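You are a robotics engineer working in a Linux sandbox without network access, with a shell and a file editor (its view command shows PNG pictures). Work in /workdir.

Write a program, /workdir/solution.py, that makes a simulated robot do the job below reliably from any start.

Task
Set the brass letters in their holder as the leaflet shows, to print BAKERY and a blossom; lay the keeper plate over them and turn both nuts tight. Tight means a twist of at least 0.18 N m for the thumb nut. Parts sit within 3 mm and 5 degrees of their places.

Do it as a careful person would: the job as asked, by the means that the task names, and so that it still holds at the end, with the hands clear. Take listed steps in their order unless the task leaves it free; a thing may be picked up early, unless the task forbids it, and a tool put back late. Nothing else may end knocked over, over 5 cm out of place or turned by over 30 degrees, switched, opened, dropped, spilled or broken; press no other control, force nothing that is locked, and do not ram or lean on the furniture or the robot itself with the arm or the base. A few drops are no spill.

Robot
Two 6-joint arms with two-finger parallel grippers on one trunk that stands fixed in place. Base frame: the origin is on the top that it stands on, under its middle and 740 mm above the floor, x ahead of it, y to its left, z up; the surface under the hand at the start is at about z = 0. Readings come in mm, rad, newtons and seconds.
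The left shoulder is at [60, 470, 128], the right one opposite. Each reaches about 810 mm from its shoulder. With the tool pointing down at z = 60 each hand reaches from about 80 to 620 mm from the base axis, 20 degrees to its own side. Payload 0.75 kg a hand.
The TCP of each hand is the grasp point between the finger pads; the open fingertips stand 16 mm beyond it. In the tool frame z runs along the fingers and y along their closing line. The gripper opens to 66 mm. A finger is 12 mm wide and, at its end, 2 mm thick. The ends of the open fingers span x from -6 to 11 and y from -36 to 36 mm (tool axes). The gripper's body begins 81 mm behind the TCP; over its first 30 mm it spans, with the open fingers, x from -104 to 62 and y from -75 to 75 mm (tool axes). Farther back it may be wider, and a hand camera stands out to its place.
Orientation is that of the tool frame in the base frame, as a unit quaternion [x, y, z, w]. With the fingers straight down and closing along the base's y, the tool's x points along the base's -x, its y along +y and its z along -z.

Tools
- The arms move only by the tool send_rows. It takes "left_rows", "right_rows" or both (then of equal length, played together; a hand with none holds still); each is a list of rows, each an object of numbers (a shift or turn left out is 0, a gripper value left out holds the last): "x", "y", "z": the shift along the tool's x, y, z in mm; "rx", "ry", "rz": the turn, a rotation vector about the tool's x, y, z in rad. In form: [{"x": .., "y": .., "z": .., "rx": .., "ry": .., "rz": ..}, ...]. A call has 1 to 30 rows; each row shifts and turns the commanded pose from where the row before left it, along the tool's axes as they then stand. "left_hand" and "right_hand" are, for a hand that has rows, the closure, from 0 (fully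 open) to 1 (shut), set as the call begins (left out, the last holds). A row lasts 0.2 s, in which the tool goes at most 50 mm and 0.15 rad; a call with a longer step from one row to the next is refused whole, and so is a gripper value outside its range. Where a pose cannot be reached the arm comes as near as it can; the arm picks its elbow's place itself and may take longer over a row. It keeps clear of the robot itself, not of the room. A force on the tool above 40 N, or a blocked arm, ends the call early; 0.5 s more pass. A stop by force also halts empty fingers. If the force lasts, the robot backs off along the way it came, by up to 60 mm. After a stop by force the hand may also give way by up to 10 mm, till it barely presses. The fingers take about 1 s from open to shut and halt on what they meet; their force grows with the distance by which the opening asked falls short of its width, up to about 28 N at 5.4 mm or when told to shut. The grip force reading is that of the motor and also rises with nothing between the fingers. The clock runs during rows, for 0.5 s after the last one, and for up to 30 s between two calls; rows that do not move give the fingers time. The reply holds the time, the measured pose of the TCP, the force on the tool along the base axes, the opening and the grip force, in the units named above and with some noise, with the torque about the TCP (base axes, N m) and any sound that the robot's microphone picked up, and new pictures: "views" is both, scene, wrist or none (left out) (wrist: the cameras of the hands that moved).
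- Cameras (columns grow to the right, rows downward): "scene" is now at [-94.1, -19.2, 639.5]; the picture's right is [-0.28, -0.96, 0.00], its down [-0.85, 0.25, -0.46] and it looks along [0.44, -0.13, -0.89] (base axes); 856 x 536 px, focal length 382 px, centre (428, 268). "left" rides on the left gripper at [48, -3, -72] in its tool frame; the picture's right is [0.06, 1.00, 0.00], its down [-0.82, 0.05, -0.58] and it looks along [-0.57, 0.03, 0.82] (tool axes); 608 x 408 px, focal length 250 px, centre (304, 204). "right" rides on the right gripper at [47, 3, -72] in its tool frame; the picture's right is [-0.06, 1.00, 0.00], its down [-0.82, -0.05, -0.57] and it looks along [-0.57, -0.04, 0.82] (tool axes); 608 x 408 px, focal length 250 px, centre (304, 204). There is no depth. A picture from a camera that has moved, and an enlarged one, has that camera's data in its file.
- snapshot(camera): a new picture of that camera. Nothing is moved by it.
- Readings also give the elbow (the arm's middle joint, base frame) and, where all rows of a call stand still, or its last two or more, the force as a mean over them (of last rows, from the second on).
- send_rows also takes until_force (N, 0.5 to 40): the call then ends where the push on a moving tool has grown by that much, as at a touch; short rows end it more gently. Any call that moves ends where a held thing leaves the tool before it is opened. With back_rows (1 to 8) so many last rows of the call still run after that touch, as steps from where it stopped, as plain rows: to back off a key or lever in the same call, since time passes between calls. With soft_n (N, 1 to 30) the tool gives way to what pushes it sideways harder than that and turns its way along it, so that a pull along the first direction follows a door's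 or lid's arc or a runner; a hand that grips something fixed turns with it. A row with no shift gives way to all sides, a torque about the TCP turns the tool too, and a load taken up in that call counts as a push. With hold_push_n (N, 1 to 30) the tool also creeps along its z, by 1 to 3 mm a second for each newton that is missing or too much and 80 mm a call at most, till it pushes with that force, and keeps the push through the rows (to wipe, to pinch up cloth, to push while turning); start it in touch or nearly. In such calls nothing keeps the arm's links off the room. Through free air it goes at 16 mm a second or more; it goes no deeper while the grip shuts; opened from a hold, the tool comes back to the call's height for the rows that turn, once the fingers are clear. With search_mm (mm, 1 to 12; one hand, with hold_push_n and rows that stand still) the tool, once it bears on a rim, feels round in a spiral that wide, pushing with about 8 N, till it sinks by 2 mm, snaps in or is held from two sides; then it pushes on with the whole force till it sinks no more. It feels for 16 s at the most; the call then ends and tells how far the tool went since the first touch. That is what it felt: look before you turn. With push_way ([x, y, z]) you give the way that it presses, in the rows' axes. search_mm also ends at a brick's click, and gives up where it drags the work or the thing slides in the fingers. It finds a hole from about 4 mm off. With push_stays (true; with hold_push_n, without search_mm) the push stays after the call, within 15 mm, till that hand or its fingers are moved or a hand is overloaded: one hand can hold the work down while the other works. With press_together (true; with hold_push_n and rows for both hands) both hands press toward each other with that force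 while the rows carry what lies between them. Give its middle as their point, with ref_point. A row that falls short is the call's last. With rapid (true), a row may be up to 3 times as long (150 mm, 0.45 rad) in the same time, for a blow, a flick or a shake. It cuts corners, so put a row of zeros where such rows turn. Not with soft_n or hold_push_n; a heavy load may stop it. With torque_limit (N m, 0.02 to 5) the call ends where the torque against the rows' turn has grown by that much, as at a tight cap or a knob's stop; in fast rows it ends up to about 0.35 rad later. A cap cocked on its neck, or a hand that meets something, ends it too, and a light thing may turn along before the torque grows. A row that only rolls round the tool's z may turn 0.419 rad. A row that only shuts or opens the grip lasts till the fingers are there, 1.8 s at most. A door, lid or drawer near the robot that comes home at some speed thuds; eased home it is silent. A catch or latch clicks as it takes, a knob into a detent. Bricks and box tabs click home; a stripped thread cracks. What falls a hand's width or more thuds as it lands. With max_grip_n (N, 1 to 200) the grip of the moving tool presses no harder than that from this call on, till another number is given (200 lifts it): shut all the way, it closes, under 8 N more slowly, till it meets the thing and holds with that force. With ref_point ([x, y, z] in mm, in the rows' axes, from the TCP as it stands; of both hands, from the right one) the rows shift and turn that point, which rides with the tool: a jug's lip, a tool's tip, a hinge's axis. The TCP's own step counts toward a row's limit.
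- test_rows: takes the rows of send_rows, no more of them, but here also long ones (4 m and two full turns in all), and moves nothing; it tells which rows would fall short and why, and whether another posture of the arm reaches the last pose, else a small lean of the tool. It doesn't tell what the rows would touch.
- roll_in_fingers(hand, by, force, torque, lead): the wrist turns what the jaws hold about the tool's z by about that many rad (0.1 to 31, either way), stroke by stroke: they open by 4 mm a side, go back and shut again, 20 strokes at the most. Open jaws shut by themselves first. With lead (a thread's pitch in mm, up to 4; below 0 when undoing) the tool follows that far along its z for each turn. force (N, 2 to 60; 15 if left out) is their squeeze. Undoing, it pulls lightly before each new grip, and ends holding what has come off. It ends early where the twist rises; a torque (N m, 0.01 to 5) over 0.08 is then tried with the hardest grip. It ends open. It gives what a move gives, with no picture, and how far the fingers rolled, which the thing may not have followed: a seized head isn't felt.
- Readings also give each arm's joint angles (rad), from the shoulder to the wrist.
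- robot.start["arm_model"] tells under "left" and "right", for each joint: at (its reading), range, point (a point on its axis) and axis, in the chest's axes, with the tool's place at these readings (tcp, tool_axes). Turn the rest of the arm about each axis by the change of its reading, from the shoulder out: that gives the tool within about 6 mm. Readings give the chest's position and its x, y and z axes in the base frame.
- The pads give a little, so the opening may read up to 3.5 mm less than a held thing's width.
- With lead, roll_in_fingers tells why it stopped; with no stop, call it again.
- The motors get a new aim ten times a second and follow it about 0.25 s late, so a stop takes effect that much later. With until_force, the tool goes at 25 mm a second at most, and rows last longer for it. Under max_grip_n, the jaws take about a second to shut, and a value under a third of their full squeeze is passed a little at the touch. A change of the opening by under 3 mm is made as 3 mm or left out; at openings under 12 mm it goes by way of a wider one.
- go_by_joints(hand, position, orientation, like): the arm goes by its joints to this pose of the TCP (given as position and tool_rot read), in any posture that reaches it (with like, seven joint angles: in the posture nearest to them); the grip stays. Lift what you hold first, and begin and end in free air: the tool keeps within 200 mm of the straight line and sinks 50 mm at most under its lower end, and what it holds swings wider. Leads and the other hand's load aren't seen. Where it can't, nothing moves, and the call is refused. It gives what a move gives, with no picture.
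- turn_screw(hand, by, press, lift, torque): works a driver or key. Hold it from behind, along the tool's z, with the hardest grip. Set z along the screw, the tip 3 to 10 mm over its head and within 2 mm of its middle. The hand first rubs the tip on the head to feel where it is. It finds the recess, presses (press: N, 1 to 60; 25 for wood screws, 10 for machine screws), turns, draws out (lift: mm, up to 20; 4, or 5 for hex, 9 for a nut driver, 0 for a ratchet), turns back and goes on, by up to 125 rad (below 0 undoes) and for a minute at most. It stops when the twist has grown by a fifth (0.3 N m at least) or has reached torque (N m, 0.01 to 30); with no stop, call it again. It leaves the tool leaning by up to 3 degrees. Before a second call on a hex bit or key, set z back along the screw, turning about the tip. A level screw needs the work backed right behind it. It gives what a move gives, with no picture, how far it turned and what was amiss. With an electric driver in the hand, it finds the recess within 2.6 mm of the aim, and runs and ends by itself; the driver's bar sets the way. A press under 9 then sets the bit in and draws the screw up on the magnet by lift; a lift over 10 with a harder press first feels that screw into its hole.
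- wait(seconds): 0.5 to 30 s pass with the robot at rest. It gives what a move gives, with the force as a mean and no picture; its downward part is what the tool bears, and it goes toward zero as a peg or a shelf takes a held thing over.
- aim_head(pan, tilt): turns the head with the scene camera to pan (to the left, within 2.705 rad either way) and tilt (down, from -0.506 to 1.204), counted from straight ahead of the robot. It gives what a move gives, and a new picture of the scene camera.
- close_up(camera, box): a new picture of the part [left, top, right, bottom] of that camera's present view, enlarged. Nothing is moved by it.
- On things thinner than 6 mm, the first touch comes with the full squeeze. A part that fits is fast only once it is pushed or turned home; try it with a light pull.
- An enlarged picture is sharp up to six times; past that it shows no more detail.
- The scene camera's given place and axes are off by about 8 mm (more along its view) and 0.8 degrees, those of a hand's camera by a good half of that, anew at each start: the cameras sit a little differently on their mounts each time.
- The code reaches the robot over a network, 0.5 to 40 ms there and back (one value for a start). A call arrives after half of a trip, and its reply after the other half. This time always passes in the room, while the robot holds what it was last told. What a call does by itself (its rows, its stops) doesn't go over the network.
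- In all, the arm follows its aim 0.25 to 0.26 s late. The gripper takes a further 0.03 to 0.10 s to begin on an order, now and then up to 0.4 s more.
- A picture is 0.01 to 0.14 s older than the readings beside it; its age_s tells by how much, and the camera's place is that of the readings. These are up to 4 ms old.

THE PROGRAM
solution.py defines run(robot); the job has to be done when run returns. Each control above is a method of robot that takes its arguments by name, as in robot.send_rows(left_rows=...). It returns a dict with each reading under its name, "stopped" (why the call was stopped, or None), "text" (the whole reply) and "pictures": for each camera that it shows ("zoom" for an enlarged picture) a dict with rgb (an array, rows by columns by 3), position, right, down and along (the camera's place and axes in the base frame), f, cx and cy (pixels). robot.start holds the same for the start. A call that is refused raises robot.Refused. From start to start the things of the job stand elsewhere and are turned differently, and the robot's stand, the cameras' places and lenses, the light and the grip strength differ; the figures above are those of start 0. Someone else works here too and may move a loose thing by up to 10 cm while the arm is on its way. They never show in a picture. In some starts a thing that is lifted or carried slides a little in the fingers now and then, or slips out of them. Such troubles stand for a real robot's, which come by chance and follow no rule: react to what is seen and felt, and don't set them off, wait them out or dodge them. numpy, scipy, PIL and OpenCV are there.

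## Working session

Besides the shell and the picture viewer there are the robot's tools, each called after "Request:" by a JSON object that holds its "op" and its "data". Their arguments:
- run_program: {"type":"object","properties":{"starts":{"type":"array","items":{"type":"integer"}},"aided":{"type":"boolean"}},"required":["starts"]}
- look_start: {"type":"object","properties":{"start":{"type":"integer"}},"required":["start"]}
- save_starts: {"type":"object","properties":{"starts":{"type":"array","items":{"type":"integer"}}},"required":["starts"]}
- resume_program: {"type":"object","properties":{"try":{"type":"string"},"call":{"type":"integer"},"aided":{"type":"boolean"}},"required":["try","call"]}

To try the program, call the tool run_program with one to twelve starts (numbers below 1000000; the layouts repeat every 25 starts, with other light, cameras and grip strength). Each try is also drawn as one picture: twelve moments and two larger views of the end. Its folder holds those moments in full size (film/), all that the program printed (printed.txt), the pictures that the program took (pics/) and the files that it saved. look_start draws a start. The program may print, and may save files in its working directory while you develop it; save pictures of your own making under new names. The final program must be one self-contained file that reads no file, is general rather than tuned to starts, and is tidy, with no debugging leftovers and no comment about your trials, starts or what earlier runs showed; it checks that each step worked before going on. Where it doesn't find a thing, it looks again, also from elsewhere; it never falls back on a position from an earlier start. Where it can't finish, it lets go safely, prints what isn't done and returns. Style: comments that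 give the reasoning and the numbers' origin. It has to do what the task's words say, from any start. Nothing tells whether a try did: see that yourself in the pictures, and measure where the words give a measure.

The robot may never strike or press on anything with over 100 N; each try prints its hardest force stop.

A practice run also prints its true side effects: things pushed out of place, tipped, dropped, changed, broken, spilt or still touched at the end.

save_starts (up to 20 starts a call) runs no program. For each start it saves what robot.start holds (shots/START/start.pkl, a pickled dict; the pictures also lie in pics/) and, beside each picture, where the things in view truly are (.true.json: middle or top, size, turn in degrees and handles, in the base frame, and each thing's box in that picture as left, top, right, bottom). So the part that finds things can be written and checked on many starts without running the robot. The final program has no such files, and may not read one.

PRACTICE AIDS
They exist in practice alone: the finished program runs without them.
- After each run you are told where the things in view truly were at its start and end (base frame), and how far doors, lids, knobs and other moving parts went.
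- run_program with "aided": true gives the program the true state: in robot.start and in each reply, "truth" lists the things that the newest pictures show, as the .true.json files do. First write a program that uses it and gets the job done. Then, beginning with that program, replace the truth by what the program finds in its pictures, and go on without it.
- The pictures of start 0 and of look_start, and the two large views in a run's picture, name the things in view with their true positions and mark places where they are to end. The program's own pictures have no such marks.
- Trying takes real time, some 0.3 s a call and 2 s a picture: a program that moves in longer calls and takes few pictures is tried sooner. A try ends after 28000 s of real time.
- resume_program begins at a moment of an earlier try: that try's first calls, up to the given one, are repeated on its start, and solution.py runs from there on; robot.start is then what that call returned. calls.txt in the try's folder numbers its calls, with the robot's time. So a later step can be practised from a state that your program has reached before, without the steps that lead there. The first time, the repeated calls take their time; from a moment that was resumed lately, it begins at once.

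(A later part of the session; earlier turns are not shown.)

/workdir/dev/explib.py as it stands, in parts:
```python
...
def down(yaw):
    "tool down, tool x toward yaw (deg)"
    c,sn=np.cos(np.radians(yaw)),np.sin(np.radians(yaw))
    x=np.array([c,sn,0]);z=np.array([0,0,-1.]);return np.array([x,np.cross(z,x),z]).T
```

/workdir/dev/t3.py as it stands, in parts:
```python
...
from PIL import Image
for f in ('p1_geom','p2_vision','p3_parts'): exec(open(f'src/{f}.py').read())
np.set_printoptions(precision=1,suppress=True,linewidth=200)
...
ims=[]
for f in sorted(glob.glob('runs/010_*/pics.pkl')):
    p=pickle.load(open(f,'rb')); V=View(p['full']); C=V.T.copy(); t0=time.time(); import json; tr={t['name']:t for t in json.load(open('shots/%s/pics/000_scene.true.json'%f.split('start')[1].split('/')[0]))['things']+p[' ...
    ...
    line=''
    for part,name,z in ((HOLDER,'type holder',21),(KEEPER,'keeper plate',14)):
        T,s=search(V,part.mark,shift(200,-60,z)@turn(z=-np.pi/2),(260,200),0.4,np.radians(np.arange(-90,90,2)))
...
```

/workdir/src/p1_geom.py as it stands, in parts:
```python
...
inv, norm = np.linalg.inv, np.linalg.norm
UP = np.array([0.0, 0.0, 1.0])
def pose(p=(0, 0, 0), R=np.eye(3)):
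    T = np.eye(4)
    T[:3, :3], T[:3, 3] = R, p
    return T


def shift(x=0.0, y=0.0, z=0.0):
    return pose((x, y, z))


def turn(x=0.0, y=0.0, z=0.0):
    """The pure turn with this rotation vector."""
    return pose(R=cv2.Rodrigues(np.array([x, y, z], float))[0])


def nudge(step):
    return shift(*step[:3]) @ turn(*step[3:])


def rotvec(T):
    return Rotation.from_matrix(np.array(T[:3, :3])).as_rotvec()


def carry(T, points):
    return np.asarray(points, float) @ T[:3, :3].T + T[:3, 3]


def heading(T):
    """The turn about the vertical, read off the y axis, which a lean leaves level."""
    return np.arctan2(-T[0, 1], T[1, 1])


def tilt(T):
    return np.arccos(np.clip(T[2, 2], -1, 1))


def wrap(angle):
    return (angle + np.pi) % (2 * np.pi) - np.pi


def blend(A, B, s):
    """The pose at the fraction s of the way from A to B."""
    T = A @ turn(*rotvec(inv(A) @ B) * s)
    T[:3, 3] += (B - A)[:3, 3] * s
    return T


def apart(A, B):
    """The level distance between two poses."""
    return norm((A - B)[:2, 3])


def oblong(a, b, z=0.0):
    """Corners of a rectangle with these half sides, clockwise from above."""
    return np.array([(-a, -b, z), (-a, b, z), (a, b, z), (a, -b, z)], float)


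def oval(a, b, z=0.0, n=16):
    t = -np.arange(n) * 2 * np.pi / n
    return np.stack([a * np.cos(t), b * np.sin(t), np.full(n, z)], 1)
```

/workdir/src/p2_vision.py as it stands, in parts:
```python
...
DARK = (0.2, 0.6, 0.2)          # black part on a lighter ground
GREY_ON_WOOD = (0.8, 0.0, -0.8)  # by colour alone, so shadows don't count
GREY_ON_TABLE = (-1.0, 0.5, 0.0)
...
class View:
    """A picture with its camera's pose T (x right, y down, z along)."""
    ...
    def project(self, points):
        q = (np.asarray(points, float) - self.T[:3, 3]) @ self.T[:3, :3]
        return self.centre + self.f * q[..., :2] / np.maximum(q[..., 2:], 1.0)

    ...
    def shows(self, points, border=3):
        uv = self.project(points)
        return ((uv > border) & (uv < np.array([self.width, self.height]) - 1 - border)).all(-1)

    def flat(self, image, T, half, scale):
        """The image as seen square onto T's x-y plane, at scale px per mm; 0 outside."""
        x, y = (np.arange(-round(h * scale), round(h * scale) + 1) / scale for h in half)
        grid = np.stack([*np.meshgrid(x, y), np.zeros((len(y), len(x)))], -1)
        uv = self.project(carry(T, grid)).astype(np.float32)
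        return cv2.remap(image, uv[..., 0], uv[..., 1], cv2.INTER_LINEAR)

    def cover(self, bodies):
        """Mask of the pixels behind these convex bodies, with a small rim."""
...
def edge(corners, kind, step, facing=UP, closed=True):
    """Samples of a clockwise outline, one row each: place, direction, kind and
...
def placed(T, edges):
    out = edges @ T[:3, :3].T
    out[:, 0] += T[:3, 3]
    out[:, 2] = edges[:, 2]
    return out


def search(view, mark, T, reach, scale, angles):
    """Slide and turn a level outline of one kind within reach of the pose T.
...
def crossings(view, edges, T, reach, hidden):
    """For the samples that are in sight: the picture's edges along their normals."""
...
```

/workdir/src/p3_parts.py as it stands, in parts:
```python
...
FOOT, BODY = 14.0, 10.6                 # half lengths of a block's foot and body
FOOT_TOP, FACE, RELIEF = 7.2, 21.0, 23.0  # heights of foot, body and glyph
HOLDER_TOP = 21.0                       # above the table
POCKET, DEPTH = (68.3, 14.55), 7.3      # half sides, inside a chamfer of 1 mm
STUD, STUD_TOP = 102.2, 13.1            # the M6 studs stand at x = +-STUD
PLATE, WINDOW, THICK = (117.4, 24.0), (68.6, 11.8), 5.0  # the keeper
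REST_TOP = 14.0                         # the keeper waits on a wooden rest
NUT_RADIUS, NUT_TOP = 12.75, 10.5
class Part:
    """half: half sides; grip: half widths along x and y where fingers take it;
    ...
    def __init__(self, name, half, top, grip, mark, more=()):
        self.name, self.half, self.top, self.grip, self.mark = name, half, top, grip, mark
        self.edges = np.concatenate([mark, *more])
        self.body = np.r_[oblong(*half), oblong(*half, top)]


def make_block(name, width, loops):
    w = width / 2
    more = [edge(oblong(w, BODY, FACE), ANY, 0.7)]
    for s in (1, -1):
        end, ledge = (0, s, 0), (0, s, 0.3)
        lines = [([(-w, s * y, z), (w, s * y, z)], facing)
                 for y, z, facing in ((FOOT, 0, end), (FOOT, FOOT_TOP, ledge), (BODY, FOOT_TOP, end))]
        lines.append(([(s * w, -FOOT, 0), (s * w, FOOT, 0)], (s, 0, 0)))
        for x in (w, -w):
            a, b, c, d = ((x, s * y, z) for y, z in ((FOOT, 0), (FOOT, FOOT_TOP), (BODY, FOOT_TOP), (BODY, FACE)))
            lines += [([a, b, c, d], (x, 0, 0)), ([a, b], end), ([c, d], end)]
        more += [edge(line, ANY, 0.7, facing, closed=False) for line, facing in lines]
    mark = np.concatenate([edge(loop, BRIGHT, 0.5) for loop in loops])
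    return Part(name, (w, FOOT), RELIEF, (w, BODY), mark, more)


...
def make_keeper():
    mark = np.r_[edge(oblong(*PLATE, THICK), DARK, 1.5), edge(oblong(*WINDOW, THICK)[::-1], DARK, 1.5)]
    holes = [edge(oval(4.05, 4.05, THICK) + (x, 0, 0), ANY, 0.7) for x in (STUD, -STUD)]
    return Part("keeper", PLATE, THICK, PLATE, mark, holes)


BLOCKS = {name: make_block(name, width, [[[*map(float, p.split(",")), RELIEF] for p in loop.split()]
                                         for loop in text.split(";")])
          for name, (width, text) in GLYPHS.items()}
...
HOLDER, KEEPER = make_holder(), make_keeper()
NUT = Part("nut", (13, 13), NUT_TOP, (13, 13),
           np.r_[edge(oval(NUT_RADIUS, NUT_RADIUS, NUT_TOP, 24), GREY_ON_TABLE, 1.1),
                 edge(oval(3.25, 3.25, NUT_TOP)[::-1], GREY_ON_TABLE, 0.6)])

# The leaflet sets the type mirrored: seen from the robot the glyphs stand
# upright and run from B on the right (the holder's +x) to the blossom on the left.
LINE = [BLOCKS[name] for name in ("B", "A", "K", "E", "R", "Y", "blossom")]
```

View /workdir/pics/a.png

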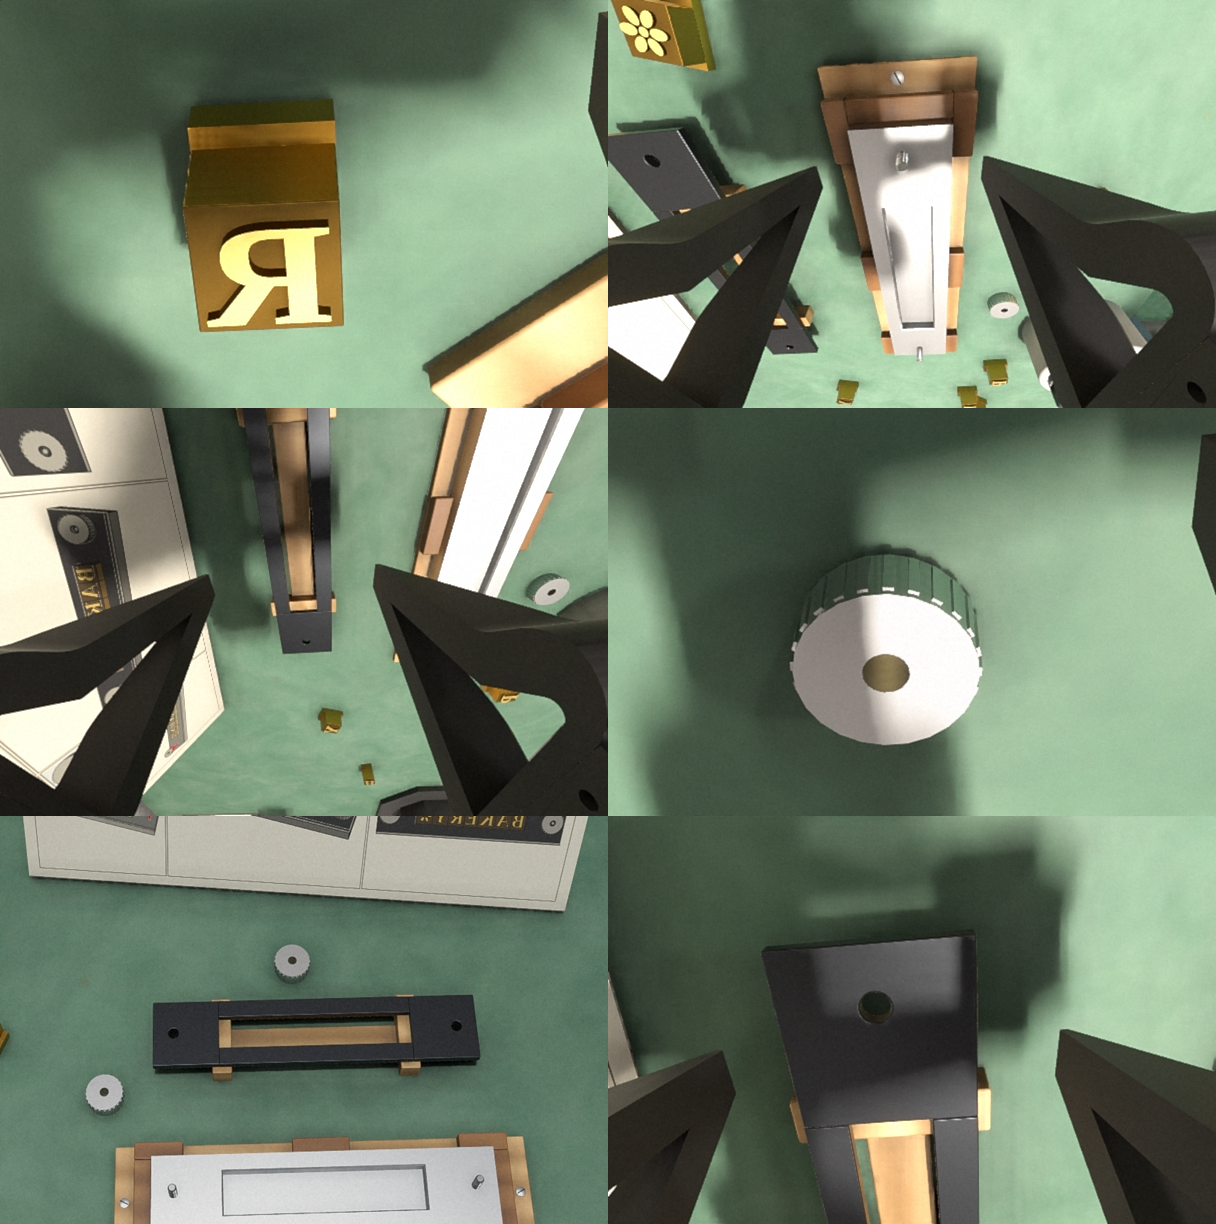

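```bash
cd /workdir && cat > src/p0_head.py <<'EOF'
"""Set BAKERY and a blossom in the type holder, lay the keeper on, tighten both nuts.

Between steps both hands are parked and the head camera surveys the table. The
next step is chosen from what it sees, so a part that was moved or lost is simply
fetched again. The arms' readings are millimetres and degrees off, so all fine
work is aimed with the hand's camera, which sees fingers, load and goal at once.
"""
EOF
cat > src/p4_scene.py <<'EOF'
# ---------------------------------------------------------------------------
# The survey with the head camera
# ---------------------------------------------------------------------------

class Trouble(Exception):
    """A check failed: let go safely, look at the table again and carry on."""


class Link:
    """The robot, with its newest readings."""

    def __init__(self, robot):
        self.robot, self.readings = robot, dict(robot.start)

    def call(self, name, **arguments):
        reply = getattr(self.robot, name)(**arguments)
        self.readings.update(reply)
        return reply

    def close_up(self, camera, whole, point, zoom):
        """An enlarged view round a point; whole is that camera's plain view."""
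        full = np.array([whole.width, whole.height])
        corner = np.clip(whole.project(point) - full / zoom / 2, 0, full - full / zoom)
        box = [float(v) for v in (*corner, *(corner + full / zoom))]
        return View(self.call("close_up", camera=camera, box=box)["pictures"]["zoom"], whole.T)


class Thing:
    """Something loose: its part (None if unknown), its pose, and where its blob showed."""

    def __init__(self, part, T, blob):
        self.part, self.T, self.blob = part, T, blob


# The robot's own base plates and mast foot, by which the camera's mounting is corrected.
RIM = np.array([(-55, 415.5, 0), (-28, 415.5, 0), (18, 369.4, 0), (104, 369.4, 0), (166, 432.8, 0), (166, 520, 0)])
PLATES = np.r_[edge(RIM[::-1], DARK, 3, closed=False), edge(RIM * (1, -1, 1), DARK, 3, closed=False)]
MAST_FOOT = edge(oval(50, 50, 41, 32)[np.arange(-10, 11)], GREY_ON_TABLE, 3, closed=False)
LEAFLET_FOOT = edge([(210, 0, 0), (-210, 0, 0)], BRIGHT, 3, closed=False)
ACROSS = turn(z=-np.pi / 2)             # x to the robot's right, y ahead
LEVEL = [10, 10, 0.5, 0.003, 0.003, 0.1]  # spread of a fit for what lies flat at a known height


def fan(half_angle, step):
    return np.radians(np.arange(-half_angle, half_angle + step / 2, step))


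def slot(seated, part):
    """Where the next block belongs in the holder: hard against its neighbour."""
    end = seated[-1][1][0, 3] - seated[-1][0].half[0] if seated else POCKET[0]
    return shift(end - part.half[0], 0, -DEPTH)


class Scene:
    def __init__(self, link):
        self.link = link
        self.correction = self.holder = self.leaflet = self.rest = self.keeper = None
        self.loose, self.seated, self.nuts, self.covered = [], [], {}, False

    def survey(self, pan, tilt):
        view = self.view = View(self.link.call("aim_head", pan=pan, tilt=tilt)["pictures"]["scene"])
        if self.correction is None:
            self.correction = self.calibrate(view)
        view.T = view.T @ self.correction
        if self.holder is None:
            middle = shift(250, -60) @ ACROSS
            self.leaflet = search(view, LEAFLET_FOOT, middle @ shift(y=150), (260, 150), 0.4, fan(35, 1))[0]
            holder, score = search(view, HOLDER.mark, middle @ shift(z=HOLDER_TOP), (260, 220), 0.4, fan(88, 2))
            if score < 0.6:
                raise Trouble("the holder is not in sight")
            self.holder = holder
        self.inspect_holder()
        if not self.covered:
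            self.find_keeper()
        self.find_loose()

    @staticmethod
    def calibrate(view):
        T = search(view, PLATES, np.eye(4), 35, 0.4, fan(3, 0.5))[0]
        # Fitted in the camera's own axes, in which its mounting errors are given.
        T, quality = fit(view, placed(inv(view.T), np.r_[PLATES, MAST_FOOT]), T @ view.T,
                         [8, 8, 12, 0.015, 0.015, 0.015], 6, prior=view.T)
        if quality < 0.5:
            raise Trouble("the robot's base is not in sight")
        return inv(T) @ view.T

    def zoom(self, T, zoom):
        return self.link.close_up("scene", self.view, T[:3, 3], zoom)

    def inspect_holder(self):
        """Which blocks are set, and whether keeper and nuts are on."""
        view = self.zoom(self.holder, 1600 / self.view.f)  # takes in some 350 mm
        self.holder = fit(view, HOLDER.mark, self.holder, LEVEL, 3)[0]
        keeper, quality = fit(view, KEEPER.mark, self.holder, LEVEL, 1.5)
        self.covered = quality > 0.6
        if self.covered:
            self.keeper = keeper
        else:
            self.holder = fit(view, HOLDER.edges, self.holder, LEVEL, 0.7)[0]
        self.seated = []
        for part in LINE:
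            T, score = search(view, part.mark, self.holder @ slot(self.seated, part), (6, 4), 2, fan(4, 2))
            T = inv(self.holder) @ fit(view, part.mark, T, LEVEL, 0.5)[0]
            # The camera looks in at a slant, so a block that stands proud shows too far ahead.
            if score < 0.65 or abs(T[1, 3]) > 1.6:
                break
            self.seated.append((part, T))
        self.nuts = {}
        for x in (STUD, -STUD) if self.covered else ():
            T, score = search(view, NUT_ON_KEEPER, self.holder @ shift(x, 0, THICK), 7, 2, [0])
            if score > 0.6:
                self.nuts[x] = T

    def find_keeper(self):
        start = shift(250, -60, REST_TOP) @ ACROSS
        T = search(self.view, KEEPER.mark, start, (330, 220), 0.4, fan(88, 2))[0]
        view = self.zoom(T, 1600 / self.view.f)
        T, score = search(view, KEEPER.mark, T, 20, 1.2, fan(3, 0.5))
        self.keeper = fit(view, KEEPER.edges, T, LEVEL, 1)[0] if score > 0.5 else None
        if self.rest is None:
            self.rest = self.keeper

    def blobs(self):
        """Places where something of a block's size differs from the table in colour."""
        view, plane, half, scale = self.view, shift(185, -60, 10), (300, 480), 0.5
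        hue = cv2.GaussianBlur(view.log[..., [0, 2]] - view.log[..., [1]], (0, 0), 0.8)
        table = np.median(view.flat(hue, shift(180), (180, 330), 0.2).reshape(-1, 2), 0)
        known = [carry(self.holder, np.r_[oblong(*HOLDER.half, -HOLDER_TOP), oblong(*HOLDER.half, -10)])]
        known += [carry(self.keeper, KEEPER.body)] if self.keeper is not None else []
        known += [carry(self.rest, oblong(75, 28, -5))] if self.rest is not None else []
        odd = (norm(hue - table, axis=2) > 0.2) & (view.cover(known) == 0)
        odd = view.flat(odd.astype(np.float32), plane, half, scale)
        spot = cv2.GaussianBlur(odd, (0, 0), 6 * scale) - cv2.GaussianBlur(odd, (0, 0), 18 * scale)
        peaks = np.argwhere((spot == cv2.dilate(spot, np.ones((13, 13)))) & (spot > 0.38))
        return [shift(*(plane[:2, 3] + peak[::-1] / scale - half)) for peak in peaks]

    def find_loose(self):
        before, self.loose = self.loose, []
        for blob in self.blobs():
            same = [thing for thing in before if apart(thing.blob, blob) < 5]
            self.loose.append(same[0] if same else Thing(*self.identify(blob), blob))

    def identify(self, blob):
        view = self.zoom(blob @ shift(z=10), 6)
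        T, score = search(view, NUT.mark, blob, 14, 2, [0])
        if score > 0.6:
            return NUT, fit(view, NUT.edges, T, LEVEL, 0.7)[0]
        found = [(*search(view, part.mark, blob, 14, 2, fan(177, 6)), part) for part in BLOCKS.values()]
        # Weighted by length, or F would fit on every E and P on every R.
        T, score, part = max(found, key=lambda f: f[1] * np.sqrt(len(f[2].mark)))
        # The blossom looks the same every 60 degrees; its block doesn't.
        spins = fan(60, 60) if part is BLOCKS["blossom"] else [0]
        T, quality = max((fit(view, part.edges, T @ turn(z=a), LEVEL, 0.7) for a in spins), key=lambda f: f[1])
        return (part, T) if score > 0.7 and quality > 0.6 else (None, blob)

    def obstacles(self, but=None):
        """Boxes (pose of the middle, half sides) with the room to be left round each."""
        boxes = [(shift(z=350), (0, 0, 350), 33 + 6), (shift(), (0, 0, 0), 66)]  # the mast and its foot
        boxes += [(shift(*shoulder[:2], 60), (0, 0, 60), 85) for shoulder in SHOULDERS.values()]
        # The leaflet is 420 x 282 and leans back by 20 degrees.
        boxes.append((self.leaflet @ turn(x=-0.35) @ shift(0, 20, 141), (210, 20, 141), 15))
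        boxes.append((self.holder @ shift(z=-15), (*HOLDER.half, 8), 3))
        boxes.append((self.holder, (PLATE[0], 26, RELIEF - DEPTH), 3))
        if self.rest is not None and but is not KEEPER:
            boxes.append((self.rest @ shift(z=-7), (75, 28, 7), 3))
        if self.keeper is not None and but is not KEEPER:
            boxes.append((self.keeper, (*PLATE, THICK), 3))
        for thing in self.loose:
            if thing is not but:
                part = thing.part or BLOCKS["K"]
                boxes.append((thing.T, (*part.half, part.top), 2))
        return boxes
EOF
cat > src/p5_arm.py <<'EOF'
# ---------------------------------------------------------------------------
# The arms
# ---------------------------------------------------------------------------

# Links, as in robot.start["arm_model"].
SHOULDERS = {"left": np.array([60, 470, 128.2]), "right": np.array([60, -470, 128.2])}
UPPER_ARM, FOREARM, HAND = np.array([60.0, 0.0, 300.0]), 300.0, 199.7
OPEN, TIP = 66.0, 16.0                  # the widest opening; fingertips beyond the TCP
DOWN = turn(x=np.pi)                    # the tool upright, its x along a part's x
CRUISE = 90.0                           # TCP height at which a load clears all on the table

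# A finger as its camera sees it, measured from its pad: outline, and a body round it.
FINGER_OUTLINE = np.array([(13.2, 15, -9.5), (8.9, 0.4, 16.3), (-0.2, -0.4, 14.3), (-11.2, 3, -8)])
FINGER = np.array([(x, y, z) for xs, ys, z in (((-0.5, 9), (0, 2), 16), ((-12, 13.2), (0, 15), -9),
                                               ((-25, 20), (4, 40), -45)) for x in xs for y in ys])
# The gripper's body from above: rail, camera and the overhang behind.
BODY_OUTLINE = [(25, 75), (57, 20), (57, -20), (25, -75), (-25, -75), (-104, -12), (-104, 12), (-25, 75)]
GRIPPER = np.concatenate([edge([(x, y, z) for x, y in BODY_OUTLINE], ANY, 12)[:, 0] for z in (-78, -115)])


def forward(side, q):
    upper, fore = turn(z=q[0]) @ turn(y=q[1]), turn(z=q[0]) @ turn(y=q[1] + q[2])
    wrist = SHOULDERS[side] + carry(upper, UPPER_ARM) + FOREARM * fore[:3, 2]
    return shift(*wrist) @ fore @ turn(z=q[3]) @ turn(y=q[4]) @ turn(z=q[5]) @ shift(z=HAND)


def backward(side, T):
    """The six joint angles for a tool pose, elbow up."""
    wrist = T[:3, 3] - HAND * T[:3, 2] - SHOULDERS[side]
    d, a, b = norm(wrist), norm(UPPER_ARM), FOREARM
    line, waist = np.arccos(wrist[2] / d), np.arctan2(wrist[1], wrist[0])
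    upper = line - np.arccos(min(1, (a * a + d * d - b * b) / (2 * a * d))) - np.arctan2(UPPER_ARM[0], UPPER_ARM[2])
    fore = line + np.arccos(min(1, (b * b + d * d - a * a) / (2 * b * d)))
    M = (turn(z=waist) @ turn(y=fore)).T @ T
    return np.array([waist, upper, fore - upper, np.arctan2(M[1, 2], M[0, 2]),
                     np.arccos(M[2, 2]), np.arctan2(M[2, 1], -M[2, 0])])


def reachable(side, T):
    """With some way left to every joint's limit, and the wrist well bent."""
    q = backward(side, T)
    return 0.6 < q[2] < 3.0 and abs(q[3]) < 1.2 and 0.35 < q[4] < 2.1 and abs(q[5]) < 2.9


def fingers(opening):
    one = FINGER + (0, opening / 2, 0)
    return one, one * (1, -1, 1)


def room(points, boxes):
    """The least distance from the points to the boxes, beyond what each wants left free."""
    return min(norm(np.maximum(np.abs(carry(inv(T), points)) - half, 0), axis=1).min() - free
               for T, half, free in boxes)


def raised(T, by):
    return shift(z=by) @ T


class Arm:
    def __init__(self, link, side):
        self.link, self.side = link, side
        self.aim = self.reading()       # the commanded pose
        self.lead = np.zeros(3), np.eye(3)  # of the aim over the reading, after settle()
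        self.bias = np.eye(3)           # from the tool's attitude as read to the true one
        self.eye = View(link.robot.start["pictures"][side])
        self.mount = inv(self.aim) @ self.eye.T
        self.load = self.grip = None    # the part in the hand, and its pose in the tool's axes

    def reading(self):
        readings = self.link.readings
        return pose(readings[self.side + "_position"], Rotation.from_quat(readings[self.side + "_tool_rot"]).as_matrix())

    @property
    def tool(self):
        T = self.reading()
        return pose(T[:3, 3], self.bias @ T[:3, :3])

    @property
    def opening(self):
        return self.link.readings[self.side + "_gripper_width"]

    def aim_for(self, T):
        return pose(T[:3, 3] + self.lead[0], self.lead[1] @ self.bias.T @ T[:3, :3])

    def rows(self, aims, stride):
        rows, last = [], self.aim
        for aim in aims:
            n = int(max(norm((aim - last)[:3, 3]) / stride, norm(rotvec(inv(last) @ aim)) / 0.14)) + 1
            for k in range(n):
                step = inv(blend(last, aim, k / n)) @ blend(last, aim, (k + 1) / n)
                rows.append(dict(zip(("x", "y", "z", "rx", "ry", "rz"), map(float, (*step[:3, 3], *rotvec(step))))))
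            last = aim
        return rows

    def command(self, aims, stride, **options):
        rows = self.rows(aims, stride)
        for k in range(0, len(rows), 30):
            reply = self.link.call("send_rows", **{self.side + "_rows": rows[k:k + 30]}, **options)
            if reply["stopped"]:
                self.aim = self.reading()
                raise Trouble(f"the {self.side} arm was stopped: {reply['stopped']}")
        self.aim = aims[-1]

    def move(self, path, stride=30):
        self.command([self.aim_for(T) for T in path], stride)

    def allows(self, path):
        """Whether the robot itself finds no fault with this way."""
        rows = self.rows([self.aim_for(T) for T in path], 1000)
        return "would fall short" not in self.link.robot.test_rows(**{self.side + "_rows": rows[:30]})["text"]

    def settle(self, T):
        """Come to T so that it repeats to half a millimetre. Friction leaves each joint
        up to 0.011 rad short of its aim, so all six back off and come in from one side."""
        aim = self.aim_for(T)
        q = backward(self.side, aim)
        back = backward(self.side, raised(aim, 18)) - q
        back[[0, 3, 5]] = 0.018, 0.04, 0.04
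        self.command([forward(self.side, q + back * s) for s in (1, 1, 0.6, 0.3, 0.1, 0, 0)], 20)
        now = self.reading()
        self.lead = (self.aim - now)[:3, 3], self.aim[:3, :3] @ now[:3, :3].T

    def set_opening(self, opening):
        self.command([self.aim] * 6, 1, **{self.side + "_hand": float(np.clip(1 - opening / OPEN, 0, 1))})

    def look(self, point, zoom):
        self.eye.T = self.tool @ self.mount
        return self.link.close_up(self.side, self.eye, point, zoom)

    def hidden(self, view, load=True):
        """Mask of what the fingers and their load hide."""
        bodies = [carry(self.tool, finger) for finger in fingers(self.opening)]
        if load and self.load is not None:
            bodies += [carry(self.tool @ self.grip, body) for body in self.load.solids]
        return view.cover(bodies)

    def level(self, T):
        """Take the tilt of T, which is truly level, as the error of the tool's reading."""
        fix = turn(*np.cross(T[:3, 2], UP))
        self.bias = fix[:3, :3] @ self.bias
        tcp = shift(*self.tool[:3, 3])
        return tcp @ fix @ inv(tcp) @ T

    def calibrate(self):
        """The camera sits some 4 mm off its given place: find it from the open fingers."""
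        view, tool = self.look(carry(self.tool, (4, 0, 10)), 2.1), self.tool
        one = FINGER_OUTLINE + (0, self.opening / 2, 0)
        edges = np.concatenate([edge(line, DARK, step, (0, 0, 0), closed=False)
                                for k, step in enumerate((1, 0.4, 1))
                                for line in (one[k:k + 2][::-1], one[k:k + 2] * (1, -1, 1))])
        T, quality = max((fit(view, edges, tool @ shift(x, y), [4, 4, 5, 0.007, 0.007, 0.007], 1.5, prior=tool)
                          for x in (-4, 0, 4) for y in (-4, 0, 4)), key=lambda f: f[1])
        self.mount = inv(T) @ tool @ self.mount
        return quality

    def route(self, goal, leaflet):
        """The way to the goal: up, out into the open, round the mast, in and down."""
        def clear(T):
            p = T[:3, 3].copy()
            p[2] = max(p[2], CRUISE)
            # The gripper sweeps 106 mm as it turns; the leaflet's face is 55 mm back at its height.
            x, y, _ = carry(inv(leaflet), p)
            p -= leaflet[:3, 1] * np.clip(min(y + 80, 340 - abs(x)), 0, None)
            for centre, radius in ((SHOULDERS[self.side][:2], 210), (np.zeros(2), 165)):
                p[:2] = centre + (p[:2] - centre) * max(1, radius / norm(p[:2] - centre))
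            return pose(p, T[:3, :3])

        def facing(T):
            return turn(z=np.arctan2(*(T[:2, 3] - SHOULDERS[self.side][:2])[::-1]))

        start = self.tool
        a, b = clear(start), clear(goal)
        # The wrist can't roll through its stop, where the tool's x faces away from the shoulder.
        rolls = [(heading(T @ DOWN) - heading(facing(T))) % (2 * np.pi) for T in (a, b)]
        leans = [turn(z=-heading(T @ DOWN)) @ pose(R=T[:3, :3]) for T in (a, b)]
        middle = []
        for s in np.linspace(0, 1, 2 + int(max(apart(a, b) / 40, abs(rolls[1] - rolls[0]) / 0.14))):
            at = clear(shift(*(a + (b - a) * s)[:3, 3]))
            middle.append(at @ facing(at) @ turn(z=rolls[0] + (rolls[1] - rolls[0]) * s) @ blend(*leans, s))
        return [raised(start, a[2, 3] - start[2, 3]), *middle, raised(goal, b[2, 3] - goal[2, 3]), goal]
EOF
python3 - <<'EOF'
import re
s=open('/workdir/src/p3_parts.py').read()
s=s.replace("""        self.body = np.r_[oblong(*half), oblong(*half, top)]
""","""        self.body = np.r_[oblong(*half), oblong(*half, top)]
        self.solids = [self.body]       # convex pieces that hide what lies behind
""")
s=s.replace("""    return Part(name, (w, FOOT), RELIEF, (w, BODY), mark, more)
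""","""    part = Part(name, (w, FOOT), RELIEF, (w, BODY), mark, more)
    part.solids = [np.r_[oblong(w, y), oblong(w, y, z)] for y, z in ((FOOT, FOOT_TOP), (BODY, RELIEF))]
    return part
""")
s=s.replace("""    return Part("keeper", PLATE, THICK, PLATE, mark, holes)
""","""    part = Part("keeper", PLATE, THICK, PLATE, mark, holes)
    rail, end = oblong(PLATE[0], (PLATE[1] - WINDOW[1]) / 2), oblong((PLATE[0] - WINDOW[0]) / 2, PLATE[1])
    part.solids = [np.r_[piece, piece + (0, 0, THICK)] + s * (np.array([*PLATE, 0]) - piece.max(0))
                   for piece in (rail, end) for s in (1, -1)]
    return part
""")
s=s.replace("""
# The leaflet sets""","""NUT.solids = [np.r_[oval(13, 13), oval(13, 13, NUT_TOP)]]
NUT_ON_KEEPER = edge(oval(NUT_RADIUS, NUT_RADIUS, NUT_TOP, 24), BRIGHT, 1.1)

# The leaflet sets""")
open('/workdir/src/p3_parts.py','w').write(s)
EOF
cat > dev/t4.py <<'EOF'
import glob,pickle,time,json
from PIL import Image
for f in ('p1_geom','p2_vision','p3_parts','p4_scene'): exec(open(f'src/{f}.py').read())
np.set_printoptions(precision=1,suppress=True,linewidth=200)
for f in sorted(glob.glob('runs/010_*/pics.pkl')):
    p=pickle.load(open(f,'rb')); V=View(p['full']); V.T=V.T@Scene.calibrate(V)
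    names=[t['name'] for t in p['truth']]; i=names.index('keeper plate'); t=p['truth'][i]; v=View(p[i],V.T)
    out=f[9:16]
    for kind in (DARK,(-0.5,0.8,-0.1),(0.1,0.9,-0.6)):
        mark=KEEPER.mark.copy(); mark[:,2]=kind
        T,s0=search(V,mark,shift(250,-60,REST_TOP)@ACROSS,(330,220),0.4,fan(88,2)); e0=T[:2,3]-t['centre'][:2]
        T,s=search(v,mark,T,20,1.2,fan(3,.5)); e1=T[:2,3]-t['centre'][:2]
        T,q=fit(v,KEEPER.edges,T,LEVEL,1); out+=f" | {s0:.2f} {e0} {s:.2f} {e1} {q:.2f} {T[:2,3]-t['centre'][:2]}"
    print(out)
EOF
python3 dev/t4.py
```

```text
start0/ | 0.71 [-2.5  0.5] 0.54 [1.7 0.5] 0.54 [0.2 0.1] | 0.60 [-2.5  0.5] 0.35 [0.8 0.4] 0.54 [0.2 0.1] | 0.79 [-2.5  0.5] 0.53 [-0.8  0.5] 0.54 [0.2 0.1]
start1/ | 0.74 [-1.5 -2. ] 0.57 [2.4 0.2] 0.57 [ 0.7 -0.3] | 0.62 [-1.5  0.5] 0.36 [1.9 0.1] 0.57 [ 0.7 -0.3] | 0.79 [-1.5 -2. ] 0.51 [2.4 0.2] 0.57 [ 0.7 -0.3]
start12 | 0.69 [-10.    0.5] 0.56 [-10.7   1.4] 0.37 [-11.7   1.1] | 0.54 [-2.5  0.5] 0.37 [ 1.6 -0.1] 0.58 [ 0.4 -0.2] | 0.73 [-2.5  0.5] 0.48 [ 2.5 -0.2] 0.58 [ 0.4 -0.2]
start15 | 0.63 [-11.5   1. ] 0.54 [ 1.9 -0.2] 0.60 [ 0.  -0.2] | 0.60 [-1.5  1. ] 0.37 [ 1.9 -0.5] 0.60 [ 0.  -0.2] | 0.73 [-1.5  1. ] 0.54 [1.8 0.2] 0.60 [ 0.  -0.2]
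start16 | 0.68 [-9.5  1. ] 0.65 [ 2.1 -0.6] 0.58 [ 0.3 -0.6] | 0.55 [-2.  1.] 0.42 [ 2.  -0.4] 0.58 [ 0.3 -0.6] | 0.71 [-2.  1.] 0.59 [ 2.  -0.4] 0.58 [ 0.3 -0.6]
start19 | 0.65 [-11.    1.5] 0.55 [-11.9   0.7] 0.51 [-12.    0.7] | 0.56 [-1.   1.5] 0.41 [1.4 0.5] 0.57 [0.3 0.2] | 0.70 [-3.5 -1. ] 0.55 [1.6 0.3] 0.57 [0.3 0.2]
start3/ | 0.72 [-3.  1.] 0.54 [-10.6  -2.9] 0.40 [-11.6  -3. ] | 0.61 [-0.5  1. ] 0.37 [-6.7 -1.6] 0.35 [-6.8 -1.7] | 0.78 [-3.  1.] 0.55 [-0.1  0.1] 0.58 [0.3 0.4]
start4/ | 0.80 [-2.5  0. ] 0.53 [1.7 0. ] 0.58 [0.  0.1] | 0.60 [-2.5  0. ] 0.40 [-5.  0.] 0.35 [-5.9  0.1] | 0.84 [-2.5  0. ] 0.50 [-0.8  0. ] 0.58 [0.  0.1]
```

```bash
cd /workdir && python3 - <<'EOF'
s=open('/workdir/src/p2_vision.py').read()
s=s.replace("""GREY_ON_WOOD = (0.8""","""BLUE_BLACK = (0.1, 0.9, -0.6)   # the keeper, told from its own shadow by colour
GREY_ON_WOOD = (0.8""")
open('/workdir/src/p2_vision.py','w').write(s)
s=open('/workdir/src/p3_parts.py').read()
s=s.replace("""edge(oblong(*PLATE, THICK), DARK, 1.5), edge(oblong(*WINDOW, THICK)[::-1], DARK, 1.5)]""","""edge(oblong(*PLATE, THICK), BLUE_BLACK, 1.5), edge(oblong(*WINDOW, THICK)[::-1], BLUE_BLACK, 1.5)]""")
open('/workdir/src/p3_parts.py','w').write(s)
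s=open('/workdir/src/p4_scene.py').read()
s=s.replace("""        self.inspect_holder()
        if not self.covered:
            self.find_keeper()
        self.find_loose()
""","""        self.find_keeper()
        self.inspect_holder()
        self.find_loose()
""")
s=s.replace("""        keeper, quality = fit(view, KEEPER.mark, self.holder, LEVEL, 1.5)
        self.covered = quality > 0.6
        if self.covered:
            self.keeper = keeper
        else:
            self.holder = fit(view, HOLDER.edges, self.holder, LEVEL, 0.7)[0]
""","""        if self.keeper is None or apart(self.keeper, self.holder) > 30:
            self.holder, self.covered = fit(view, HOLDER.edges, self.holder, LEVEL, 0.7)[0], False
        else:
            # A keeper that rides on the blocks would show 5 mm too far ahead.
            self.keeper = fit(view, KEEPER.edges, raised(self.keeper, HOLDER_TOP - REST_TOP), LEVEL, 3)[0]
            self.covered = norm(carry(self.keeper, KEEPER.body) - carry(self.holder, KEEPER.body), axis=1).max() < 3
""")
s=s.replace("""        self.keeper = fit(view, KEEPER.edges, T, LEVEL, 1)[0] if score > 0.5 else None
        if self.rest is None:
            self.rest = self.keeper
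""","""        self.keeper = fit(view, KEEPER.edges, T, LEVEL, 1)[0] if score > 0.35 else None
        if self.rest is None and self.keeper is not None and apart(self.keeper, self.holder) > 30:
            self.rest = self.keeper
""")
open('/workdir/src/p4_scene.py','w').write(s)
s=open('/workdir/src/p5_arm.py').read()
s=s.replace('''def raised(T, by):
    return shift(z=by) @ T


''','')
open('/workdir/src/p5_arm.py','w').write(s)
s=open('/workdir/src/p1_geom.py').read()
s=s.replace('''def nudge(step):''','''def raised(T, by):
    return shift(z=by) @ T


def nudge(step):''')
open('/workdir/src/p1_geom.py','w').write(s)
EOF
cat > src/p6_job.py <<'EOF'
# ---------------------------------------------------------------------------
# The job
# ---------------------------------------------------------------------------

SPARE = 7.0                             # gap at each finger as it comes down or lets go
TILTED = [8, 8, 8, 0.05, 0.05, 0.05]    # spread of a fit in a hand's picture
HEAD_POSES = [(-0.05, 1.2), (0.6, 1.2), (-0.7, 1.2), (0.0, 0.9)]


def grasp(part, quarter=0, lean=0.0):
    """The tool's pose in a part's axes, turned by quarters and leaning about the closing line."""
    # Fingertips: on a block 3 mm over its foot, so that they clear the holder; on the
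    # keeper at its underside; on a nut clear of the keeper. Their middle is at tool x = 4.
    height, middle = (0.3, 4.3) if part is KEEPER else (2.5, 1.0) if part is NUT else (FOOT_TOP + 3.3, 4.3)
    height += 4 * abs(np.sin(lean))
    return shift(z=height) @ turn(z=quarter * np.pi / 2) @ turn(y=lean) @ DOWN @ shift(-middle, 0, -TIP)


def span(part, hold):
    """The part's width between the fingers."""
    return 2 * (part.grip[1] if abs(hold[1, 1]) > 0.7 else part.grip[0])


def off(part, A, B):
    """How far the part's corners move from one pose to the other."""
    return norm(carry(A, part.body) - carry(B, part.body), axis=1).max()


class Job:
    def __init__(self, robot):
        self.link = Link(robot)
        self.left, self.right = Arm(self.link, "left"), Arm(self.link, "right")
        self.scene = Scene(self.link)
        self.tight = set()

    # ----- getting about

    def travel(self, arm, goal):
        leaflet = shift(400) @ ACROSS if self.scene.leaflet is None else self.scene.leaflet
        arm.move(arm.route(goal, leaflet))

    def park(self, arm):
        """Out to the side, where the hand hides nothing from the head camera."""
        goal = shift(270, SHOULDERS[arm.side][1], 220) @ turn(z=np.pi) @ DOWN
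        if apart(arm.tool, goal) > 20:
            self.travel(arm, goal)

    def room_for(self, arm, T, opening, boxes):
        if not (reachable(arm.side, T) and reachable(arm.side, raised(T, CRUISE - T[2, 3]))):
            return -np.inf
        tips = np.concatenate([blend_points(f[:4], f[4:8], s) for f in fingers(opening) for s in (0, 0.3, 0.6, 1)])
        return room(carry(T, np.r_[GRIPPER, tips]), boxes)

    # ----- taking and putting down

    def sight(self, arm, part, T, first):
        """The part's pose near T, as the hand's camera sees it."""
        view = arm.look(carry(T, (0, 0, part.top)), 1.0 if part is KEEPER else 2.5)
        if first:
            reach, angles = (18, fan(6, 1)) if part is KEEPER else (18, [0] if part is NUT else fan(9, 3))
            T, score = search(view, part.mark, T, reach, 1.5, angles)
        T, quality = fit(view, part.edges, T, TILTED, 1.5, arm.hidden(view))
        if quality < 0.45 or tilt(T) > 0.15:
            raise Trouble(f"the {part.name} is not where it was")
        return arm.level(T)

    def pick(self, arm, part, T, hold):
        width = span(part, hold)
        above = part.top + 5 - carry(hold, (0, 0, TIP))[2]
        self.travel(arm, raised(T @ hold, above + 25))
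        arm.set_opening(min(OPEN, width + 2 * SPARE))
        arm.settle(raised(T @ hold, above + 20))
        T = self.sight(arm, part, T, True)
        for _ in range(5):
            arm.settle(raised(T @ hold, above))
            before, T = T, self.sight(arm, part, T, False)
            if apart(before, T) < 2.5 and apart(arm.tool, T @ hold) < 1.2:
                break
        else:
            raise Trouble(f"the hand doesn't come to rest over the {part.name}")
        arm.move([T @ hold], 8)
        if arm.tool[2, 3] > (T @ hold)[2, 3] + 3:
            raise Trouble(f"the fingers didn't get down beside the {part.name}")
        arm.load, arm.grip = part, inv(arm.tool) @ T
        arm.set_opening(0)
        if not width - 4.5 < arm.opening < width + 2:
            raise Trouble(f"the fingers missed the {part.name}")
        arm.grip[1, 3] = 0
        arm.move([raised(arm.tool, 45)], 15)
        self.check_grip(arm)

    def check_grip(self, arm, view=None):
        """Measure anew how the load sits in the fingers: it may have slid."""
        part = arm.load
        if arm.opening < 2 * min(part.grip) - 6:
            arm.load = None
            raise Trouble(f"the {part.name} slipped out of the fingers")
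        view = view or arm.look(carry(arm.tool, (4, 0, 10)), 1.0 if part is KEEPER else 2.5)
        T, quality = fit(view, part.edges, arm.tool @ arm.grip, [4, 4, 4, 0.03, 0.05, 0.03], 1.5, arm.hidden(view, False))
        if quality < 0.4:
            raise Trouble(f"the {part.name} sits badly in the fingers")
        arm.grip = inv(arm.tool) @ T

    def let_go(self, arm):
        arm.set_opening(min(OPEN, arm.opening + 2 * SPARE))
        arm.load = None
        arm.move([raised(arm.tool, 40)], 15)

    def put_down(self, arm, T):
        self.travel(arm, raised(T @ inv(arm.grip), 40))
        self.check_grip(arm)
        goal = T @ inv(arm.grip)
        arm.settle(raised(goal, 12))
        # The table's height is known only to some millimetres: go down till the hand stays behind.
        for depth in range(-6, 15, 3):
            arm.move([raised(goal, -depth)], 8)
            if arm.tool[2, 3] > goal[2, 3] - depth + 2.5:
                break
        self.let_go(arm)

    def fetch(self, thing):
        """Get the thing into the right hand; False if it first had to be put within its reach."""
        part, boxes = thing.part, self.scene.obstacles(thing)
        self.scene.loose.remove(thing)

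        def room_at(arm, T, hold):
            return self.room_for(arm, T @ hold, span(part, hold) + 2 * SPARE, boxes)

        poses = [thing.T @ turn(z=a) for a in fan(165, 30)] if part is NUT else [thing.T]
        T = max(poses, key=lambda T: min(room_at(self.right, T, grasp(part)), 10) - abs(wrap(heading(T) + np.pi / 2)))
        if room_at(self.right, T, grasp(part)) > 0:
            self.pick(self.right, part, T, grasp(part))
            return True
        ways = [(arm, T, grasp(part, quarter, lean), lean) for arm in (self.right, self.left) for T in poses
                for quarter in range(1 if part is NUT else 4) for lean in (0, 0.25, -0.25, 0.5, -0.5)]
        ways.sort(key=lambda way: 25 * abs(way[3]) - min(room_at(*way[:3]), 6))
        for arm, T, hold, _ in ways[:6]:
            spots = [shift(x, y) @ turn(z=a) for x in range(60, 380, 15) for y in range(-330, 130, 15)
                     for a in np.radians([-90, -180, 0, 90])]
            spots = [S for S in spots[::4] if room(carry(S, oval(20, 20, 5)), boxes) > 3]
            spots = [S @ turn(z=a) for S in spots for a in np.radians([0, 90, -90, 180])]
            def worth(S):
                return min(room_at(arm, S, hold), room_at(self.right, S, grasp(part)), 15) - apart(S, T) / 100
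            S = max(spots, key=worth)
            if min(room_at(arm, S, hold), room_at(self.right, S, grasp(part))) > 0:
                self.pick(arm, part, T, hold)
                self.put_down(arm, S)
                return False
        raise Trouble(f"no hand can get at the {part.name}")

    # ----- the holder

    def sight_holder(self, arm, view, holder, first):
        """The holder's pose from its own edges and the glyphs that are set."""
        seated, hidden = self.scene.seated, arm.hidden(view)
        glyphs = [placed(T, part.mark) for part, T in seated]
        if first and seated:
            holder = search(view, np.concatenate(glyphs), holder, 18, 1.5, fan(6, 1))[0]
        elif first:
            holder = fit(view, HOLDER.mark, holder, TILTED, 8, hidden)[0]
        behind = view.cover([carry(holder @ T, solid) for part, T in seated for solid in part.solids])
        edges = HOLDER.edges[view.shows(carry(holder, HOLDER.edges[:, 0]))]
        edges = edges[behind[tuple(view.project(carry(holder, edges[:, 0]))[:, ::-1].astype(int).T)] == 0]
        holder, quality = fit(view, np.concatenate([edges, *glyphs]), holder, TILTED, 2 if first else 1, hidden)
        if quality < 0.4:
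            raise Trouble("the hand's camera doesn't make out the holder")
        return arm.level(holder)

    def observe(self, arm, holder, first=False):
        zoom = 1.0 if first or arm.load is KEEPER else 1.6
        view = arm.look(carry(arm.tool, (10, 0, 20)), zoom)
        self.check_grip(arm, view)
        return self.sight_holder(arm, view, holder, first)

    def lower(self, arm, place, way, tolerance):
        """Bring the load to its place in the holder along a way of (sideways, up) offsets."""
        def tool_at(x, z):
            return holder @ place @ shift(x, 0, z) @ inv(arm.grip)

        def miss(x, z):
            return inv(holder @ place @ shift(x, 0, z)) @ arm.tool @ arm.grip

        holder, part = self.scene.holder, arm.load
        self.travel(arm, raised(tool_at(*way[0]), 20))
        arm.settle(raised(tool_at(*way[0]), 10))
        holder = self.observe(arm, holder, True)
        for _ in range(4):
            for _ in range(6):
                arm.settle(tool_at(*way[0]))
                holder = self.observe(arm, holder)
                if np.abs(carry(miss(*way[0]), part.body) - part.body)[:, :2].max() < tolerance:
                    break
            arm.move([tool_at(*offset) for offset in way[1:]], 4)
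            holder = self.observe(arm, holder)
            if miss(0, 0)[2, 3] < 1.5:
                return self.let_go(arm)
            arm.move([tool_at(*way[0])], 10)
        raise Trouble(f"the {part.name} doesn't go home")

    def set_block(self, thing):
        if self.fetch(thing):
            last = thing.part is LINE[-1]
            way = [(-2.5, RELIEF + 4), (-2.5, RELIEF - 3), (0 if last else -1, DEPTH + 1), (1, 0), (1, -2)]
            self.lower(self.right, slot(self.scene.seated, thing.part), way, 0.8)

    def lay_keeper(self):
        self.pick(self.right, KEEPER, self.scene.keeper, grasp(KEEPER))
        self.lower(self.right, np.eye(4), [(0, RELIEF - DEPTH + 4), (0, 0), (0, -1)], 0.8)

    def screw_nut(self, thing, x):
        if not self.fetch(thing):
            return
        raise SystemExit

    # ----- the whole

    def find(self, part):
        found = [thing for thing in self.scene.loose if thing.part is part]
        if not found:
            raise Trouble(f"the {part.name} is not in sight")
        return min(found, key=lambda thing: thing.T[1, 3])

    def step(self):
        """Do the next thing that the survey shows to be undone; False if there is none."""
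        scene = self.scene
        if len(scene.seated) < len(LINE):
            self.set_block(self.find(LINE[len(scene.seated)]))
        elif not scene.covered:
            self.lay_keeper()
        elif len(self.tight) < 2:
            self.screw_nut(self.find(NUT), -STUD if STUD in self.tight else STUD)
        else:
            return False
        return True

    def run(self):
        for arm in (self.left, self.right):
            self.park(arm)
            arm.calibrate()
        troubles = 0
        while troubles < 4:
            try:
                self.scene.survey(*HEAD_POSES[0])
                if not self.step():
                    return
            except Trouble as trouble:
                print(trouble)
                troubles += 1
                for arm in (self.left, self.right):
                    if arm.load is not None:
                        return
            for arm in (self.left, self.right):
                self.park(arm)


def blend_points(a, b, s):
    return a + (b - a) * s


def run(robot):
    Job(robot).run()
EOF
cat > dev/debug.py <<'EOF'


# ===== dev-only instrumentation =====
import sys, time, traceback, pickle
np.set_printoptions(precision=1, suppress=True, linewidth=220)
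_LOG = open("log.txt", "w"); _J = {}; _N = [0, 0]
def log(*a):
    j = _J.get("j"); print(f"[{_N[1]} t{j.link.readings['t']:.0f}]" if j else "", *a, file=_LOG); _LOG.flush()
def fmt(T): return f"{T[:3,3]} r{np.degrees(rotvec(T))}"
def ypr(T): return f"{T[:3,3]} h{np.degrees(heading(T)):.1f} tilt{np.degrees(np.cross(UP,T[:3,2]))[:2]}"
_fit = fit
def fit(view, edges, T, spread, slack, hidden=None, prior=None):
    R, q = _fit(view, edges, T, spread, slack, hidden, prior)
    who = sys._getframe(1).f_code.co_name
    if who not in ("<genexpr>", "calibrate", "identify", "inspect_holder", "find_keeper"):
        _N[0] += 1
        k = 2; im = cv2.resize(view.rgb[..., ::-1], None, fx=k, fy=k, interpolation=cv2.INTER_CUBIC)
        c = crossings(view, edges, R, 2, hidden)
        if c is not None:
            for (u, v), ok in zip(c[1], (c[4] * (np.abs(c[3]) < 1.3)).max(1) > 0.25):
                cv2.circle(im, (int((u + .5) * k), int((v + .5) * k)), 1, (255, 0, 0) if ok else (0, 0, 255), -1)
        cv2.putText(im, f"{_N[0]} {who} q{q:.2f}", (5, 25), 0, 0.9, (255, 255, 255), 2)
        cv2.imwrite(f"f{_N[0]:03d}.jpg", im, [1, 80])
        log(f"  fit{_N[0]} {who} q{q:.2f} d {fmt(inv(T) @ R)}")
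    return R, q
_search = search
def search(view, mark, T, reach, scale, angles):
    R, s = _search(view, mark, T, reach, scale, angles)
    who = sys._getframe(1).f_code.co_name
    if who not in ("<listcomp>", "identify", "calibrate", "inspect_holder", "find_keeper"): log(f"  search {who} s{s:.2f} d {fmt(inv(T) @ R)}")
    return R, s
def _wrap(cls, name, after=None, before=None):
    f = getattr(cls, name)
    def g(self, *a, **k):
        if before: before(self, *a, **k)
        r = f(self, *a, **k)
        if after: after(self, r, *a, **k)
        return r
    setattr(cls, name, g)
def _count(s, r, name, **k):
    _N[1] += 1
    if name not in ("close_up", "aim_head", "send_rows") or r.get("stopped") or "short" in r["text"] or k.keys() & {"search_mm", "hold_push_n", "torque_limit"}:
        log("  reply", name, {a: b for a, b in k.items() if "rows" not in a}, "|", " ".join(l for l in r["text"].split("\n") if not l.startswith(("left_", "right_", "chest", "head", "t:")))[:500])
_wrap(Link, "call", _count)
def _F(s): return np.array(s.link.readings[s.side + "_ft_force"])
_wrap(Arm, "settle", lambda s, r, T: log(f" settle {s.side} {T[:3,3]} err {(s.tool-T)[:3,3]} r{np.degrees(rotvec(s.tool@inv(T)))} lead {s.lead[0]} F{_F(s)}"))
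_wrap(Arm, "move", lambda s, r, p, *a: log(f" move {s.side} {p[-1][:3,3]} err {(s.tool-p[-1])[:3,3]} r{np.degrees(rotvec(s.tool@inv(p[-1])))} F{_F(s)}"))
_wrap(Arm, "set_opening", lambda s, r, w: log(f" opening {w:.1f} -> {s.opening}"))
_wrap(Arm, "calibrate", lambda s, r: log(f"calibrate {s.side} q{r} {s.mount[:3,3]}"))
_wrap(Arm, "level", lambda s, r, T: log(f"  level {ypr(r)} bias {np.degrees(rotvec(s.bias))}" + (f" load {fmt(inv(r)@s.tool@s.grip)}" if s.load else "")))
_wrap(Job, "check_grip", lambda s, r, arm, *a: log(f"  grip {fmt(DOWN@arm.grip)} w{arm.opening}"))
_wrap(Job, "pick", before=lambda s, arm, part, T, hold: log(f"PICK {arm.side} {part.name} {ypr(T)} hold {fmt(hold@DOWN)}"))
_wrap(Job, "put_down", before=lambda s, arm, T, *a: log(f"PUT {arm.side} {ypr(T)}"))
def _sv(s, r, *a):
    log(f"SURVEY holder {ypr(s.holder)} keeper {None if s.keeper is None else ypr(s.keeper)} cov {s.covered} nuts {list(s.nuts)} leaflet {ypr(s.leaflet)}")
    log("   seated", " ".join(f"{p.name[:2]}:{T[0,3]-slot(s.seated[:i],p)[0,3]:.2f},{T[1,3]:.1f},{np.degrees(heading(T)):.1f}" for i, (p, T) in enumerate(s.seated)))
    log("   loose", " ".join(f"{t.part.name[:3] if t.part else '?'}:{t.T[0,3]:.0f},{t.T[1,3]:.0f},{np.degrees(heading(t.T)):.0f}" for t in s.loose))
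_wrap(Scene, "survey", _sv)
_tinit = Trouble.__init__
def _ti(s, *a): log("TROUBLE", *a); _tinit(s, *a)
Trouble.__init__ = _ti
def run(robot):
    j = _J["j"] = Job(robot); t0 = time.process_time()
    try: j.run()
    except SystemExit: pass
    except Exception: traceback.print_exc(file=sys.stdout); traceback.print_exc(file=_LOG)
    log("END cpu", time.process_time() - t0)
EOF
cat > build.sh <<'EOF'
#!/bin/bash
# ./build.sh [dev]
cd /workdir
python3 - "$@" <<'PY'
import glob,sys
parts=[open(f).read().strip('\n') for f in sorted(glob.glob('src/p*.py'))]
s=parts[0]+'\n\n'+'\n\n\n'.join(parts[1:])+'\n'
for a in sys.argv[1:]: s+=open('dev/debug.py' if a=='dev' else a).read()
open('solution.py','w').write(s)
compile(s,'solution.py','exec'); print(len(s.split('\n')),'lines')
PY
EOF
chmod +x build.sh && ./build.sh dev
```

```text
1043 lines
```

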